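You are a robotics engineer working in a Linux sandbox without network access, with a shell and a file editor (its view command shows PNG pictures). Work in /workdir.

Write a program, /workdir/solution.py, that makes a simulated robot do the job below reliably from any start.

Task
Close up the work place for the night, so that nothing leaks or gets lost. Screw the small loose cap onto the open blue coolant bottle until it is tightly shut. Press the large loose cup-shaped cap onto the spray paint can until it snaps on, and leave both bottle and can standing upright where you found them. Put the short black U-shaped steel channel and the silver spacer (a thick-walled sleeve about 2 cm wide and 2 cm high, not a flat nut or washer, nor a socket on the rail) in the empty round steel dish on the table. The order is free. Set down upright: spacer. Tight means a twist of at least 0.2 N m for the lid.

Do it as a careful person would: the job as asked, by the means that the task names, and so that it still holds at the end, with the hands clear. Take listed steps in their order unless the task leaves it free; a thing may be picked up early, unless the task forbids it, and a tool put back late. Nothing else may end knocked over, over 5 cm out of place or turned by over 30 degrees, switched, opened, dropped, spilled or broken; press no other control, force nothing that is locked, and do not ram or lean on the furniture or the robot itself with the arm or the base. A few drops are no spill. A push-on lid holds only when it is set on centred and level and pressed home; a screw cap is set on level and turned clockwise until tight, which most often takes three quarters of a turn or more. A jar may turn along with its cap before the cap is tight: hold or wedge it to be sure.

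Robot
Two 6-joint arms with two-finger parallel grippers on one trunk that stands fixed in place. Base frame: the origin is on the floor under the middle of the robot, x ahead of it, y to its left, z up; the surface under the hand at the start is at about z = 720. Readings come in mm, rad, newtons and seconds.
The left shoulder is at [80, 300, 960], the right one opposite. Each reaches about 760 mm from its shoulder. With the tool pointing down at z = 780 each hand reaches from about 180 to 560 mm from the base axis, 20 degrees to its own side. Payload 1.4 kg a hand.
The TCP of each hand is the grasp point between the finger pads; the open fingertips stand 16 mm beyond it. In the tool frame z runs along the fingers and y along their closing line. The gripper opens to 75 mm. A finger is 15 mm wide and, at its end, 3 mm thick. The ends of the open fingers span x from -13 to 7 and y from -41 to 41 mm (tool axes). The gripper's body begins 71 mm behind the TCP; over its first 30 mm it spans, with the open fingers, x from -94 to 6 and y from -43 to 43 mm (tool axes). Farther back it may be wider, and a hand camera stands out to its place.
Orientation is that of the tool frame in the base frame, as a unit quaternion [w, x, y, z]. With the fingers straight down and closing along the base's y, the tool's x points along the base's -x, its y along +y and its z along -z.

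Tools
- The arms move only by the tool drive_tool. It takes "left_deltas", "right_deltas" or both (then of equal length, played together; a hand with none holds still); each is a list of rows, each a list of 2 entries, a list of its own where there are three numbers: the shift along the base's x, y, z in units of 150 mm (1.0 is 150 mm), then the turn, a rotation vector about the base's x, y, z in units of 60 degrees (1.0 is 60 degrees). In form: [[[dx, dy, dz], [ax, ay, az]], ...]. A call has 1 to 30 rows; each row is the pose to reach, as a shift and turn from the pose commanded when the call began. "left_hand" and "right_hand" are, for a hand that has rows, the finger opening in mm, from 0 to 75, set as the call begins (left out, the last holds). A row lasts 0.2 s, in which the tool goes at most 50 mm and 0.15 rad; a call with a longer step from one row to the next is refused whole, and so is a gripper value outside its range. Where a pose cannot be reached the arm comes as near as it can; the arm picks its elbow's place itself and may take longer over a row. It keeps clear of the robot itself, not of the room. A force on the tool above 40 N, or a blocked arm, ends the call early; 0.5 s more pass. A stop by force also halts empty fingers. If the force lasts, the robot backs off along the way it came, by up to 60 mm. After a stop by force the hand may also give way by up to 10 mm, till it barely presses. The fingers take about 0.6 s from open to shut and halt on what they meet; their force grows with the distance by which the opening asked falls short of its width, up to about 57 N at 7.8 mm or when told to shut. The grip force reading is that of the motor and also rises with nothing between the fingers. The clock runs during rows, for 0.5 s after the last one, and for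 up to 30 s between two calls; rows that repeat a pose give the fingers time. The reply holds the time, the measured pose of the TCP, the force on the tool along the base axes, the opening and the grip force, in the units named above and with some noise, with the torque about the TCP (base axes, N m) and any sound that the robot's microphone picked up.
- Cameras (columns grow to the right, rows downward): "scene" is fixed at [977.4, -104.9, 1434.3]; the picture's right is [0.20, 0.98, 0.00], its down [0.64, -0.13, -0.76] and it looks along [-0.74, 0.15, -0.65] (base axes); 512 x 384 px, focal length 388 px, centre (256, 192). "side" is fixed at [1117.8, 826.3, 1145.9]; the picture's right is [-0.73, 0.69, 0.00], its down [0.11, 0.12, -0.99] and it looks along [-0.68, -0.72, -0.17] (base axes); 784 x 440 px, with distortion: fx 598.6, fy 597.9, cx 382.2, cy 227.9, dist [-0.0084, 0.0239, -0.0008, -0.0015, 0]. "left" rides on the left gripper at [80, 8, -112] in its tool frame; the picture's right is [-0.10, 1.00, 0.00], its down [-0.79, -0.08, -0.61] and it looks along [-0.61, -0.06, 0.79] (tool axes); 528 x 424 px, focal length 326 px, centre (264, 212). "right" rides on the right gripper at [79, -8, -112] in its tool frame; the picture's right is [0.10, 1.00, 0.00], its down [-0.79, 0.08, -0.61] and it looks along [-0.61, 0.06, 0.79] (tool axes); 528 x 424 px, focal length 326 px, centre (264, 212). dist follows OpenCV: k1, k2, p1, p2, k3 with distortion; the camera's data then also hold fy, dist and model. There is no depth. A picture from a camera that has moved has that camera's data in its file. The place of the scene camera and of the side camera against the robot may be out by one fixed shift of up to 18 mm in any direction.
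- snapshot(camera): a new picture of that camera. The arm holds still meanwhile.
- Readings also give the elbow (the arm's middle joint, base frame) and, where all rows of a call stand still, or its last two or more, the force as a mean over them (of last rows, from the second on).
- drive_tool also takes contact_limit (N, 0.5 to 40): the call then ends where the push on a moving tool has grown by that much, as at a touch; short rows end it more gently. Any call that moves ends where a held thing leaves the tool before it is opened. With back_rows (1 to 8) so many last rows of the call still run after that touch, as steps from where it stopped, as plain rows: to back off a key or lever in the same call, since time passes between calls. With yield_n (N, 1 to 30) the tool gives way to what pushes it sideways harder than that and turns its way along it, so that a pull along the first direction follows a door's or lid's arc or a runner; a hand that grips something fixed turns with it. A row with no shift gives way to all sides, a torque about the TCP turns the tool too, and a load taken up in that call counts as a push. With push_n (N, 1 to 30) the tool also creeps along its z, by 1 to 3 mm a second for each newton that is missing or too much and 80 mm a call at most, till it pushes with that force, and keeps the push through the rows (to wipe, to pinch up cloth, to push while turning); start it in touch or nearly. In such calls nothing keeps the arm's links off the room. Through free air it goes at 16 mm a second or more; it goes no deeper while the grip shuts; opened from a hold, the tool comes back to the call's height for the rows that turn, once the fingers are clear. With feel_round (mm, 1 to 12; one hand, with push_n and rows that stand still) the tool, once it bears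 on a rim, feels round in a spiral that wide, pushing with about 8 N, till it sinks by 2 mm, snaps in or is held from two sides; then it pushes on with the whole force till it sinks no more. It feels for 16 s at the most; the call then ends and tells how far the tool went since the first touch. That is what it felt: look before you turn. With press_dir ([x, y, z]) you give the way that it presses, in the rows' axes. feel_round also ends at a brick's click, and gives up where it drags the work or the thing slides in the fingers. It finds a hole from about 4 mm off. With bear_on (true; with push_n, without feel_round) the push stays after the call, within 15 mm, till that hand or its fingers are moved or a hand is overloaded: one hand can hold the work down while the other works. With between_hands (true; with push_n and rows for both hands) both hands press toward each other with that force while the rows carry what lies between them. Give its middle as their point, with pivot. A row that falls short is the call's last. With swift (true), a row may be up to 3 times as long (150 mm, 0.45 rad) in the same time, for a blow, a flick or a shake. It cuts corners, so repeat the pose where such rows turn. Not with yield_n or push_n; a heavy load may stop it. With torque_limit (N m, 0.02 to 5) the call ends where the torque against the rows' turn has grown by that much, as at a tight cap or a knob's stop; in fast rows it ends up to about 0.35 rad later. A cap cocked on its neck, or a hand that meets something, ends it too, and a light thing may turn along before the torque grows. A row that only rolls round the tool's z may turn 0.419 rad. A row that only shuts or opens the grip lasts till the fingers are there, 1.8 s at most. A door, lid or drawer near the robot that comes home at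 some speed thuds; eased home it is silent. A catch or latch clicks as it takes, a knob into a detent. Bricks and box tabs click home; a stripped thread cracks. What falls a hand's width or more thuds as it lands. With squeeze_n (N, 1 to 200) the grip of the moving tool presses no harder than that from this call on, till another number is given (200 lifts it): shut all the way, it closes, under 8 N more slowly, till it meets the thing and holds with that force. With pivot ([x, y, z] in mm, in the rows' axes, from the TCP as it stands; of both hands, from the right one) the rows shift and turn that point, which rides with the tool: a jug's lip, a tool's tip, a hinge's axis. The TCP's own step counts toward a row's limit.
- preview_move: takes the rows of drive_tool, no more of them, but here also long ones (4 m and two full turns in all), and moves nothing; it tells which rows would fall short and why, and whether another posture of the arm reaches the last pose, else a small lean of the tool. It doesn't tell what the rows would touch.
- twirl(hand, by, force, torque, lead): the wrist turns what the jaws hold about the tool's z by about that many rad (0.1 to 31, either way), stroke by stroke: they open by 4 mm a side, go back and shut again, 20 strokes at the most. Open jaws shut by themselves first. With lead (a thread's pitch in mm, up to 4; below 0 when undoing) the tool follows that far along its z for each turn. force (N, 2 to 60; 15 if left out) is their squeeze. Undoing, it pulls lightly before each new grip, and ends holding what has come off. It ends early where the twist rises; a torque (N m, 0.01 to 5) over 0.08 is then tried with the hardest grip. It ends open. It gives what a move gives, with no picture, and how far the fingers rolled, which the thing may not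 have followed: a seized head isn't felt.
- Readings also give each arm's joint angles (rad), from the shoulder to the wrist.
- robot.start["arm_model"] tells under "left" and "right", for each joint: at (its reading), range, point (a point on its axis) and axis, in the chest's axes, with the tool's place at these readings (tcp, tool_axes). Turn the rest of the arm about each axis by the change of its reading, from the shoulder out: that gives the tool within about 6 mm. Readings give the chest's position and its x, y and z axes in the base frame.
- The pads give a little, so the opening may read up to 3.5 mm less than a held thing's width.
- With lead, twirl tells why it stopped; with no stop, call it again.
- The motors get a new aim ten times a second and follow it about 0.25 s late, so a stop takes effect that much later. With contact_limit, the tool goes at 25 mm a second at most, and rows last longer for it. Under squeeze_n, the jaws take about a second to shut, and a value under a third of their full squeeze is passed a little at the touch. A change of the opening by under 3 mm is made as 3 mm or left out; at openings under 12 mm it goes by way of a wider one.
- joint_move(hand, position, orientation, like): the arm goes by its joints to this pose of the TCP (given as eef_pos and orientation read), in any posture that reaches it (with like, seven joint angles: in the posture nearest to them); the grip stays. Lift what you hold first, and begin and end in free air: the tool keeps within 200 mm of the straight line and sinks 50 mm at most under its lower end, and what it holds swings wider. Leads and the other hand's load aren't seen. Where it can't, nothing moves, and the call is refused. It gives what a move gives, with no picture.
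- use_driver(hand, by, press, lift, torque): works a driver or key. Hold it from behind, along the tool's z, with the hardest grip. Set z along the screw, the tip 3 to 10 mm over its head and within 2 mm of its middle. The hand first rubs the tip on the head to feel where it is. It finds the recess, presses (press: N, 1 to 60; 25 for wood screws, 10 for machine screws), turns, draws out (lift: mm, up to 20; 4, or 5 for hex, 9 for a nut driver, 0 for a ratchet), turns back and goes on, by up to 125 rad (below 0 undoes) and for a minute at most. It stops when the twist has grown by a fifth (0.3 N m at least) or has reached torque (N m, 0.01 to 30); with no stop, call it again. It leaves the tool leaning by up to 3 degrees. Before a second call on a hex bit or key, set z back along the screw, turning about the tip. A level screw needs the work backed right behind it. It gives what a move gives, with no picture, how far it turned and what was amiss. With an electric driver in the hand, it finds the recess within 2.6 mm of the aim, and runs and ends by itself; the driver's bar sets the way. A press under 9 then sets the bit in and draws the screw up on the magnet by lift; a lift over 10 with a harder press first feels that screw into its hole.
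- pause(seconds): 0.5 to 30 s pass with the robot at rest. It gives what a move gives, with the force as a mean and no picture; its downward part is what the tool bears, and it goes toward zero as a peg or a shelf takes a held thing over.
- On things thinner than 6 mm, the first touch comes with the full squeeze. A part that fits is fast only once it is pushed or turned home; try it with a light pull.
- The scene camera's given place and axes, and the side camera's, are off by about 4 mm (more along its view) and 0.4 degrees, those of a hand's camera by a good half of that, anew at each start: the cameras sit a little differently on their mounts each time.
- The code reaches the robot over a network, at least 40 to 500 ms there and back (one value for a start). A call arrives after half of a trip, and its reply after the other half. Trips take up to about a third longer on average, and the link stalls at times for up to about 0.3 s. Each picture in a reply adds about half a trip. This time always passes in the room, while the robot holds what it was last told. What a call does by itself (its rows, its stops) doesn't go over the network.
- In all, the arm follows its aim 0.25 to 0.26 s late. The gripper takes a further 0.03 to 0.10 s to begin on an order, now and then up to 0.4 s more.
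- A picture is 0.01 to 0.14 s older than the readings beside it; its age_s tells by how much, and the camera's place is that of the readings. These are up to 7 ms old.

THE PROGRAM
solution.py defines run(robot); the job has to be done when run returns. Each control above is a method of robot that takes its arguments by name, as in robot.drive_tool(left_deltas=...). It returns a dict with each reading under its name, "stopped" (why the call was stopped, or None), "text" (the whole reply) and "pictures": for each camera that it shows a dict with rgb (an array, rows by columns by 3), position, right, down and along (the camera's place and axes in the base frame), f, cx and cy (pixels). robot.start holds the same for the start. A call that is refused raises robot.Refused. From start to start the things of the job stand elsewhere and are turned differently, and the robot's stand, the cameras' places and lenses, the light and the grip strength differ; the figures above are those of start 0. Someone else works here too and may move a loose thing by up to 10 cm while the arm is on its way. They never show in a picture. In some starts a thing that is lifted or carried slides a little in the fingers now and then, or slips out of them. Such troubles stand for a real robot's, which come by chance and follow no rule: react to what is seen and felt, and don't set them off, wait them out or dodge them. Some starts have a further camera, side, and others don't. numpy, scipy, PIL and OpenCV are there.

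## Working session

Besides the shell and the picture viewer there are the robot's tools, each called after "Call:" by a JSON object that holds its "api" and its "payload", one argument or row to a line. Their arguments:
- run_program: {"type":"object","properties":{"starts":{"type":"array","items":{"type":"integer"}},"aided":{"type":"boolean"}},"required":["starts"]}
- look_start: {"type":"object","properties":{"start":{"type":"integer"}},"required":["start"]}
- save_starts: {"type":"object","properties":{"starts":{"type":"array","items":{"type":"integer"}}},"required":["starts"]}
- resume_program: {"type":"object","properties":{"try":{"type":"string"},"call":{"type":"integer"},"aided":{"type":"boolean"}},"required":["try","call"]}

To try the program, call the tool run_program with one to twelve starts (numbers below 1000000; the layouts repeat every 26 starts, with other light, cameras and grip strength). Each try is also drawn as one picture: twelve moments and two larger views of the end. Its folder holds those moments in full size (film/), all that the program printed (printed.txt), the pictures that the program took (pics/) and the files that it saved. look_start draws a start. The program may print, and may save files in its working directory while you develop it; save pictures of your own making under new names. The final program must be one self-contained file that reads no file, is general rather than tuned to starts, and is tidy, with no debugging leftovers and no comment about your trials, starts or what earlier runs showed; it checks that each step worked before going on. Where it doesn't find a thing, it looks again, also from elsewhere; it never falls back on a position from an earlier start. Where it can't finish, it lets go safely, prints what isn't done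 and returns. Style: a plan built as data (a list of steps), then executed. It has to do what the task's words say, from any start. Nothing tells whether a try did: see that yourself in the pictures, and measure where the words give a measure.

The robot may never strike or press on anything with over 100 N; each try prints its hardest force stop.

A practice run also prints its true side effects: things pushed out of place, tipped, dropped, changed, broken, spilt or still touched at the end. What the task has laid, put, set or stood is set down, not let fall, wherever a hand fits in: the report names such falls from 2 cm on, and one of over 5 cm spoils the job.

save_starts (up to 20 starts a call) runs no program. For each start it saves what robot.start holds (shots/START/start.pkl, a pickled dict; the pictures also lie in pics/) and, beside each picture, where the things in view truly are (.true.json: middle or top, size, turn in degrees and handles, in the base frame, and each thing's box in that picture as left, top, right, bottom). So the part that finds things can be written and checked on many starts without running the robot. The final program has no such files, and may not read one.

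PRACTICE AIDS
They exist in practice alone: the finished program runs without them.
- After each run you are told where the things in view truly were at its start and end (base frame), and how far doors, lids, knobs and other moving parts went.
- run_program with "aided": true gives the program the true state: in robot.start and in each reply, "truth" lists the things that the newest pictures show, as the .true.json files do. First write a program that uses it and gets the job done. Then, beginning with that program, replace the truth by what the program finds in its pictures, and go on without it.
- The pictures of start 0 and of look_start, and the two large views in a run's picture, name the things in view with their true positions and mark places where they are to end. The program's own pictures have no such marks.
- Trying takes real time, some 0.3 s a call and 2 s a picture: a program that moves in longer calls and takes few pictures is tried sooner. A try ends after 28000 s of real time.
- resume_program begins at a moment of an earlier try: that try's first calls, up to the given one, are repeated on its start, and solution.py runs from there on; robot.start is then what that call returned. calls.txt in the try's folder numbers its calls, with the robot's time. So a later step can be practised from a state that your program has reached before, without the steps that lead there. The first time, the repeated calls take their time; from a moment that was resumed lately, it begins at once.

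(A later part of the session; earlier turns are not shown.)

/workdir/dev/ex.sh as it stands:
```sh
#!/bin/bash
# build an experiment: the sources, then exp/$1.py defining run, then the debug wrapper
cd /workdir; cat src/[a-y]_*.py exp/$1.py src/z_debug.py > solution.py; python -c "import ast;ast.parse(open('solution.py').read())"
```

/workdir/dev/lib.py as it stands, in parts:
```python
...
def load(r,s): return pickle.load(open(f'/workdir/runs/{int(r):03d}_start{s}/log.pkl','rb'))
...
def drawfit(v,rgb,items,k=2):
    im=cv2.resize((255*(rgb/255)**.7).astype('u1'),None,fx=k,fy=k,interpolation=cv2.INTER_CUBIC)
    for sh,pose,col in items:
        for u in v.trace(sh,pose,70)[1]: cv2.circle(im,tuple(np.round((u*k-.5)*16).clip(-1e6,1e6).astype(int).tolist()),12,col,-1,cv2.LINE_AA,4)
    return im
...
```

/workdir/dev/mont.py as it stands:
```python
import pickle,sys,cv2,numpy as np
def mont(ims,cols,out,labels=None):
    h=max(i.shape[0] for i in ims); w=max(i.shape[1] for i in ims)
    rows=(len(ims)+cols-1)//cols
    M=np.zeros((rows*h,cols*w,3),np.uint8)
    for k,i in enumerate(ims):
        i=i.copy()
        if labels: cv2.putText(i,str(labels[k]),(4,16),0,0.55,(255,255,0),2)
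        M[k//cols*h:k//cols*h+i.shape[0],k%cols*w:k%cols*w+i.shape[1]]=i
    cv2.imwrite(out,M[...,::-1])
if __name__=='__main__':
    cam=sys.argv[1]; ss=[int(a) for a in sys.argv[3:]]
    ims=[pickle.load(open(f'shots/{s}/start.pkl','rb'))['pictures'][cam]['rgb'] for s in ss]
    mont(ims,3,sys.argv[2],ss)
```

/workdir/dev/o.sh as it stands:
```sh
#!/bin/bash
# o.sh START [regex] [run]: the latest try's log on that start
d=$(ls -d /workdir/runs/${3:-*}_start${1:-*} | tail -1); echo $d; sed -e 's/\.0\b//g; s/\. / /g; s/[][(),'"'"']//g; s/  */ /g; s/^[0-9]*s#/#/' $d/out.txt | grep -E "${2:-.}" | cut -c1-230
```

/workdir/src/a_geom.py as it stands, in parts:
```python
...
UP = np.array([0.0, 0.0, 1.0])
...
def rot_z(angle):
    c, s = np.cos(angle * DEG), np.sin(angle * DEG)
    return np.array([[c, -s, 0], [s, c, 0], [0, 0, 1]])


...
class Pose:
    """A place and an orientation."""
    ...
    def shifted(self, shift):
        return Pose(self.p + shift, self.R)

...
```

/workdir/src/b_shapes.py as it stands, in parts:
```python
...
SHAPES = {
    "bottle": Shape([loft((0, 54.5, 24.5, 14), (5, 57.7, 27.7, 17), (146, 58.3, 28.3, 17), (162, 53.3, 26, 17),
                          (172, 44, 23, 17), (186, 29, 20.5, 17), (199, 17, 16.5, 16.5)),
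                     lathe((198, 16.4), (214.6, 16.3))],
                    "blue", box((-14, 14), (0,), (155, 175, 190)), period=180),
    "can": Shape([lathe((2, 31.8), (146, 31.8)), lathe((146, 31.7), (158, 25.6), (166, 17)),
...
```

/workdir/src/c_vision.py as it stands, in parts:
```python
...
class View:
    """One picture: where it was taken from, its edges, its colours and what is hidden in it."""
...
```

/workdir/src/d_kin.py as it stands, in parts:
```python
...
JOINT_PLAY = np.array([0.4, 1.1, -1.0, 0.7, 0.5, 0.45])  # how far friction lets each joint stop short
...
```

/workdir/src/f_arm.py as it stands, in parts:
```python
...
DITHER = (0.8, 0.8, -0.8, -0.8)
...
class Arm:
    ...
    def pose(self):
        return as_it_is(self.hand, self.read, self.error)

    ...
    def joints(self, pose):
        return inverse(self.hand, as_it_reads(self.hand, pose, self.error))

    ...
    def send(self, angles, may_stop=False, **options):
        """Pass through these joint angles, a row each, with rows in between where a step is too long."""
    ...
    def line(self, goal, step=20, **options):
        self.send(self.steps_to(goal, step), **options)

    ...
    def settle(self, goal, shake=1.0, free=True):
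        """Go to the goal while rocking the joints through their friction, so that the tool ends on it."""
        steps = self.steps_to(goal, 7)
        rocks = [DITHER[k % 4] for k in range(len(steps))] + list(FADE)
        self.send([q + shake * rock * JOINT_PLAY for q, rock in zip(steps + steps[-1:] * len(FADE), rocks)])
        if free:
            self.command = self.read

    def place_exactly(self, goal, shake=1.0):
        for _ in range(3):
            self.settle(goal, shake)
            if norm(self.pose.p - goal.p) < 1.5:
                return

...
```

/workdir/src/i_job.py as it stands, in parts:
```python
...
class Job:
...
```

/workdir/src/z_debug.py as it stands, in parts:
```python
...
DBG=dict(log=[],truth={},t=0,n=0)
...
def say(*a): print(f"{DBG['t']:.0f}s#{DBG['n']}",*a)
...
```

```bash
cd /workdir; dev/o.sh 6 'FAIL|Not|\||survey|at |touch'; dev/o.sh 7 | grep -v "load"; ls -la --time-style=full-iso runs/025_start*/out.txt runs/024_start0/out.txt| cut -c35-; cat > dev/vf.py <<'E'
import sys; sys.path.insert(0,'/workdir/dev')
from lib import *
# vf.py cols scale run:start:id ... : logged pictures with the fits drawn in
c=int(sys.argv[1]); k=float(sys.argv[2]); ims=[]
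for a in sys.argv[3:]:
    r,s,i=a.split(':'); e=load(r,s)[int(i)]; v=View(e['pic']); v.pose=Pose(*e['pose'])
    ims.append(drawfit(v,e['pic']['rgb'],[(SHAPES[n],Pose(*p),(0,255,0)) for n,p,q in e['fits']],k))
mont(ims,c,'/workdir/v/a.png',sys.argv[3:])
E
python dev/vf.py 3 1 25:1:9 25:0:20 25:1:29 25:1:32 25:1:34 25:0:18
```

```text
/workdir/runs/025_start6
#17 survey 1.7 4 -0 -0.9 2.6 1.1 2.1 0.1 -1.6 0.2 -1.5 4.2 bottle482 101 can 501 -347 cap639 151 channel480 -75 cup 622 -271 dish 648 -108 spacer 506 -148
#26 at channel right h110 t40 l0 o72 0.8 0.9 1.2 T480 -74 720 y-160 t0
#38 touch 4.1 T 667 -101 735 y108 t1
#52 at spacer right h19 t30 l0 o50 0.7 0.4 2.3 T 505 -147 720 y25 t0
#64 touch 6.8 T 627 -119 734 y23 t2
#79 at cup right h-27 t25 l0 o75 2.4 -0 5.6 T 620 -270 720 y-90 t0
#87 25 look r can FAILED 496.9 -347.4 721 y0 q0.32 s0.46 T 499 -345 720 y-158 t0
#103 34 look r can FAILED 496.8 -347.7 720.2 y-0 q0.17 s0.48 T 499 -345 720 y-158 t0
#119 43 look r can FAILED 497.2 -347.7 720.5 y0 q0.15 s0.50 T 499 -345 720 y-158 t0
#135 52 look r can FAILED 496.9 -347.8 720.3 y-0 q0.20 s0.53 T 499 -345 720 y-158 t0
Not done: press the cup onto the can the can could not be approached.
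/workdir/runs/025_start7
#17 survey -0.8 -3.3 -0.8 0.6 -2.7 5.9 -1.2 -4.1 2.3 0.5 2.9 3.3 bottle443 158 can 497 -313 cap590 203 channel 560 -103 cup 573 -219 dish615 34 spacer387 28
#22 7 look l channel 565.1 -105.5 717 y55 q0.82 s1.00 T 558 -105 720 y54 t0
#24 8 look l channel FAILED 470.6 -124.8 718.1 y55 q0.93 s0.31 T 466 -124 720 y55 t0
#38 refound channel 464.8 -122.7 720 T 466 -124 720 y55 t0
#43 16 look l channel 470.2 -122.7 718.4 y56 q0.80 s0.99 T 466 -124 720 y55 t0
#45 17 look l channel 471.4 -120.7 719 y57 q0.79 s1.00 T 466 -124 720 y55 t0
#46 at channel left h-36 t40 l0 o72 0.6 1 0.8 T 466 -124 720 y55 t0
#54 20 look l dish 618.5 32.5 719.6 y-0 q0.90 s0.47 T614 32 720 y163 t0
#58 touch 2.5 T608 34 735 y84 t3
#58 release T608 34 735 y84 t3
#61 let go channelT608 34 734 y84 t0
#62 22 look l channel 613.3 31.2 732.7 y85 q0.74 s1.00 T608 34 734 y84 t0
Not done: stand the spacer in the dish there is no way to take the spacer and go on with it.
#68 | right hand out of reach approached as far as the arm can: row 3 row 3: joint 4 at its end 1 is at the shoulder; short by 6 mm and 0 rad
#74 23 look r cup 571.8 -217.8 721.1 y-0 q0.75 s0.91 T 570 -220 720 y-90 t0
#77 24 look r cup 571.2 -218 721.1 y-0 q0.79 s1.00 T 570 -220 720 y-90 t0
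#78 at cup right h-36 t20 l0 o75 2.6 0 5.2 T 570 -220 720 y-90 t0
#86 27 look r can 496.9 -312 717.7 y0 q0.85 s0.41 T 496 -314 720 y7 t0
#92 | heard: snap
#92 press 16 -1.3 -0.5 -0.9 -1.6 1.2 14.4 T 497 -314 867 y-56 t1
#93 press 21 -2.4 -0 -0.5 -2.6 1.5 18.8 T 497 -313 867 y-56 t1
#94 press 0 -0.5 -0.1 1.9 2.3 0.6 2.5 T 497 -314 867 y-56 t1
#94 release T 497 -314 867 y-56 t1
#97 let go cupT 497 -313 867 y-56 t0
#98 spot 442.8 157.7 720 50 MOVE
#102 28 look l bottle 442.2 154 721.8 y138 q0.81 s0.65 T444 155 720 y-45 t0
#106 29 look l bottle 444.2 155.6 719.5 y137 q0.79 s0.72 T444 155 720 y-45 t0
#107 at bottle left h23 t20 l0 o64 0.1 -0.9 0.8 T444 155 720 y-45 t0
#115 touch -0.8 T445 153 720 y-132 t1
#115 release T445 153 720 y-132 t1
#118 let go bottleT446 153 720 y-132 t0
#123 30 look l cap 588.8 200 721.5 y0 q0.91 s1.00 T590 200 720 y-90 t0
#125 31 look l cap 589.1 200.6 721.6 y-0 q0.90 s1.00 T590 200 720 y-90 t0
#126 at cap left h-40 t25 l0 o68 3.4 -0.9 3.1 T590 200 720 y-90 t0
#136 33 look r bottle 458.9 163.6 716.2 y49 q0.79 s0.81 T446 153 720 y-132 t0
#142 hold 435.4 136.7 825.1 w 55.4 T443 156 720 y-133 t1
#145 35 look l bottle 441.4 157.7 718.7 y50 q0.76 s0.43 T443 156 720 y-133 t1
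#150 touch 2.9 T442 164 943 y-38 t0
#153 37 look l bottle 441 157.4 719 y40 q0.69 s0.58 T443 156 720 y-133 t1
#155 feel from T446 154 943 y-38 t2 T443 156 720 y-133 t0
#156 | the left tool went since the first touch: -1.2 1.2 -0.2
 1454 in g
 r=fs*a**k
 File "solution.py" line 1339 in seat_cap
 arm.rest
 ~~~~~~~~^^
 File "solution.py" line 648 in rest
 self.reading = self.robot.joint_movehand=self.hand like=self.value"joint angles".tolist
 ~~~~~~~~~~~~~~~~~~~~~^^^^^^^^^^^^^^^^^^^^^^^^^^^^^^^^^^^^^^^^^^^^^^^^^^^^^^^^^^
 position=pose.p.tolist orientation=self.value"orientation".tolist
 ^^^^^^^^^^^^^^^^^^^^^^^^^^^^^^^^^^^^^^^^^^^^^^^^^^^^^^^^^^^^^^^^^^^^^^^^^
 File "solution.py" line 1437 in call
 r=getattrs.robotname**kw; DBGn+=1
 return self._answer
 ~~~~~~~~~~~~^^
 raise Refusedgot"refused"
Refused: it found no way there; nothing moved
#156 end; cpu 43
-12-31 19:48:31.747874413 +0000 runs/024_start0/out.txt
-12-31 19:57:09.312990182 +0000 runs/025_start0/out.txt
-12-31 20:01:28.247902793 +0000 runs/025_start1/out.txt
-12-31 19:57:33.920471905 +0000 runs/025_start6/out.txt
-12-31 19:59:30.047898473 +0000 runs/025_start7/out.txt
```

View /workdir/v/a.png

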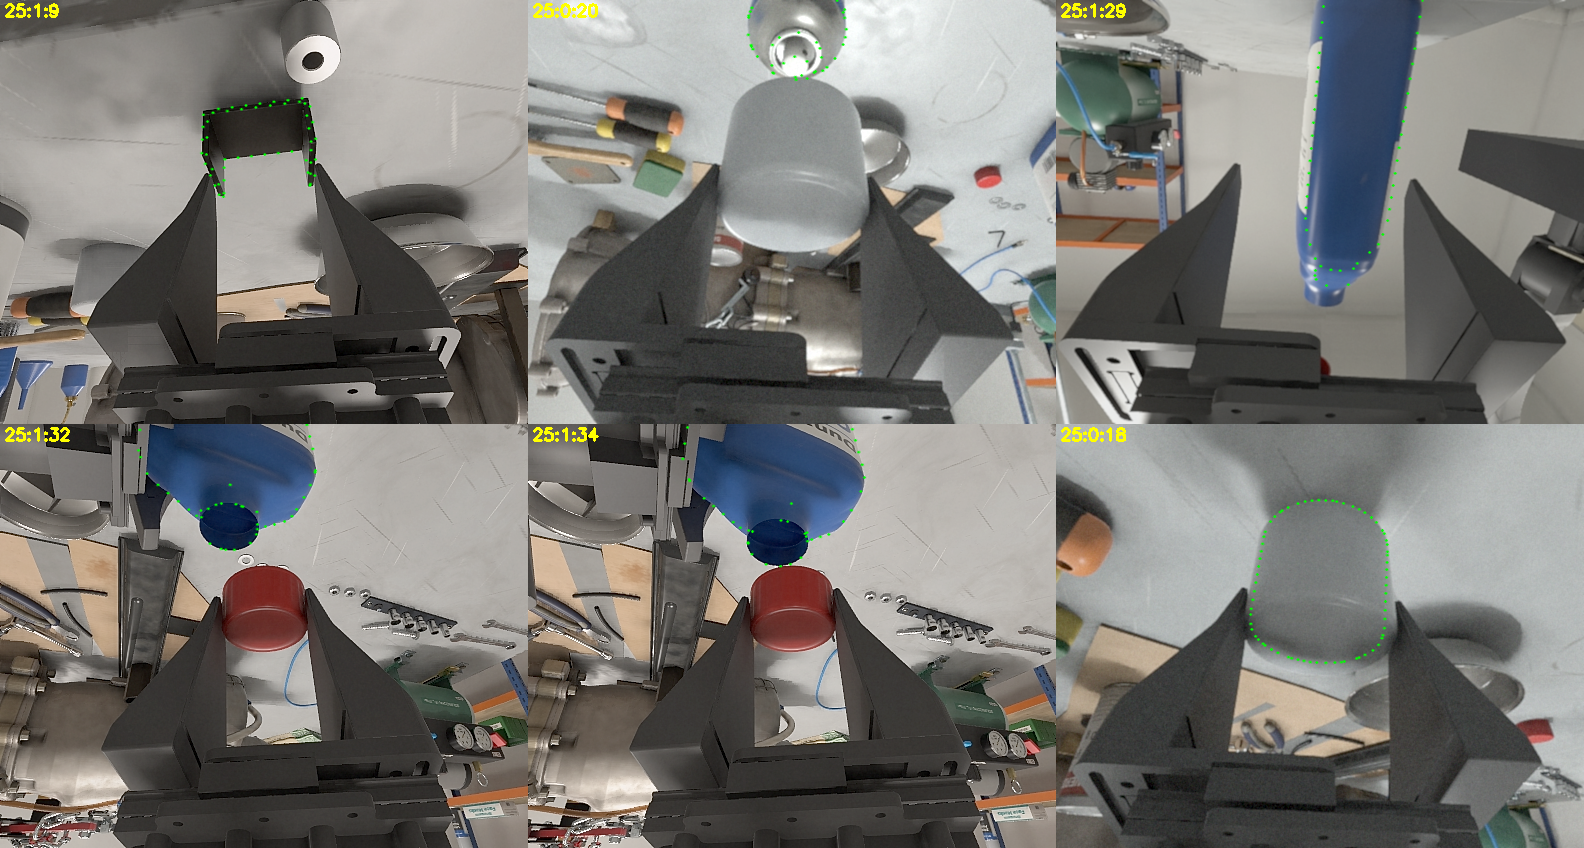

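```bash
cd /workdir; cat > exp/e3.py <<'E'

def run(robot):
    job=Job(robot); L,R=job.left,job.right
    L.error=np.array([-.8,-3.3,-.8,.6,-2.7,5.9])
    L.settle(L.goal); L.settle(L.goal)
    T=DBG['truth']
    def ft(n): return np.array(T[n]['centre'][:2]+[T[n]['foot_top_z'][0]],float)
    base=L.pose.shifted(ft('bottle')+UP*223-ft('cap'))
    for d,a,pre in ((0,0,4),(2,0,4),(2,180,4),(4,0,4),(4,90,4),(4,180,4),(4,270,4),(4,0,7),(4,90,7),(4,180,7),(4,270,7)):
        s=base.shifted(rot_z(a)@[d,0,0])
        L.place_exactly(s.shifted(UP*7)); o=ft('cap')-ft('bottle')
        L.settle(s.shifted(-UP*pre),free=False); z=[round(L.pose.p[2]-s.p[2],1)]
        for r in (3,5.5):
            if z[-1]<-pre+1.7: break
            L.send([L.joints(s.shifted(rot_z(15*k)@[r*min(1,(k+1)/3),0,-pre]))+DITHER[k%4]*1.2*JOINT_PLAY for k in range(28)])
            L.settle(s.shifted(-UP*pre),free=False); z.append(round(L.pose.p[2]-s.p[2],1))
        L.settle(s.shifted(-UP*18),free=False)
        say(d,a,pre,'from',o,'z',*z,'res',L.pose.p-s.p,ft('cap')-ft('bottle'),ft('bottle'))
        L.line(s.shifted(UP*22),step=8)
E
dev/ex.sh e3
```

```text
(no output)
```

Call:
{"api": "resume_program", "payload": {
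  "try": "025_start7",
  "call": 153,
  "aided": true
}}

```text
start 7: the program ran to its end; ended at 669 s after 81 calls; force stops 0; side effects: motor oil is still touched; motor oil/cap is still touched; picture: runs/026_start7/film.png
truly, at the start (base frame, mm): coolant bottle middle [444.0, 155.0, 831.0], turned -45.0 degrees; spray can middle [496.0, -314.0, 809.0], turned 7.0 degrees; steel channel middle [558.0, -105.0, 733.0], turned 54.0 degrees; dish top [614.0, 32.0, 734.0], turned 163.0 degrees; steel spacer middle [386.0, 27.0, 730.0], turned 137.0 degrees; lid middle [570.0, -220.0, 746.0], turned -90.0 degrees; lid middle [590.0, 200.0, 731.0], turned -90.0 degrees; washer middle [650.0, 290.0, 721.0], turned -90.0 degrees; washer middle [650.0, 350.0, 721.0], turned -90.0 degrees; washer middle [658.0, 320.0, 721.0], turned -90.0 degrees; cross screwdriver middle [665.0, -400.0, 735.0], turned -86.0 degrees; nut middle [657.0, 454.0, 724.0], turned -40.0 degrees; nut middle [651.0, 482.0, 724.0], turned -65.0 degrees; flat screwdriver middle [715.0, -420.0, 735.0], turned -83.0 degrees; nut middle [645.0, 510.0, 724.0], turned -90.0 degrees; steel parts dish middle [614.0, 32.0, 741.0], turned 163.0 degrees
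truly, at the end (base frame, mm): coolant bottle middle [447.0, 154.0, 841.0], turned -133.0 degrees; spray can middle [497.0, -313.0, 809.0], turned 6.0 degrees; steel channel middle [608.0, 34.0, 747.0], turned 84.0 degrees; dish top [614.0, 32.0, 734.0], turned 163.0 degrees; steel spacer middle [386.0, 27.0, 730.0], turned 137.0 degrees; lid middle [448.0, 151.0, 975.0], turned -39.0 degrees; steel parts dish middle [614.0, 32.0, 741.0], turned 163.0 degrees; washer middle [650.0, 290.0, 721.0], turned -90.0 degrees; washer middle [658.0, 320.0, 721.0], turned -90.0 degrees; washer middle [650.0, 350.0, 721.0], turned -90.0 degrees; long tube offcut middle [817.0, 55.0, 728.0], turned -90.0 degrees; nut middle [657.0, 454.0, 724.0], turned -40.0 degrees; nut middle [651.0, 482.0, 724.0], turned -65.0 degrees; nut middle [645.0, 510.0, 724.0], turned -90.0 degrees
truly, parts that move: pliers handle turns from 0 (shut) to 28 (open) degrees: 0 at the start, 0 to 0 on the way, 0 at the end
```

```bash
cd /workdir; dev/o.sh 7
```

```text
/workdir/runs/026_start7
#10 0 0 4 from 0 0 228. z 0.2 0.3 -4.3 res 0.8 0.1 -14.9 1 1 208. 443 155 720.
#19 2 0 4 from 3 1 228. z 1 0.8 0.6 res 3.3 -0.3 0.1 7 1 223. 442 156 720.
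#23 2 180 4 from -1 1 231. z -4.4 res 1.4 -0.2 -15.5 0 1 208. 443 155 720.
#31 4 0 4 from 6 -1 228. z 0.7 0.5 0.5 res 4.3 0.7 0 10 1 223. 442 156 720.
#39 4 90 4 from 2 6 230. z 0.2 0.2 0.1 res 5.3 -0.2 -0.4 7 5 223. 442 156 720.
#43 4 180 4 from -1 1 229. z -4.3 res 0.8 -0.9 -15.2 0 0 207. 441 156 720.
#51 4 270 4 from 1 -5 229. z 0.7 0.4 0.5 res 5.9 -1.3 -0.1 9 -5 223. 441 156 720.
#61 4 0 7 from 7 1 229. z 0.1 0.1 -0.1 res 5.2 -0.6 -0.5 13 0 223. 441 156 720.
#71 4 90 7 from 4 4 232. z -0.2 -0.2 0 res 4.9 -2.1 -0.4 8 2 223. 441 156 720.
#75 4 180 7 from -3 -1 228. z -8.8 res 0.6 0 -15.5 0 1 207. 441 156 720.
#80 4 270 7 from -2 -3 218. z -6.2 res 1.2 -2.2 -12.4 -1 0 207. 446 151 723.
#81 end; cpu 1
```

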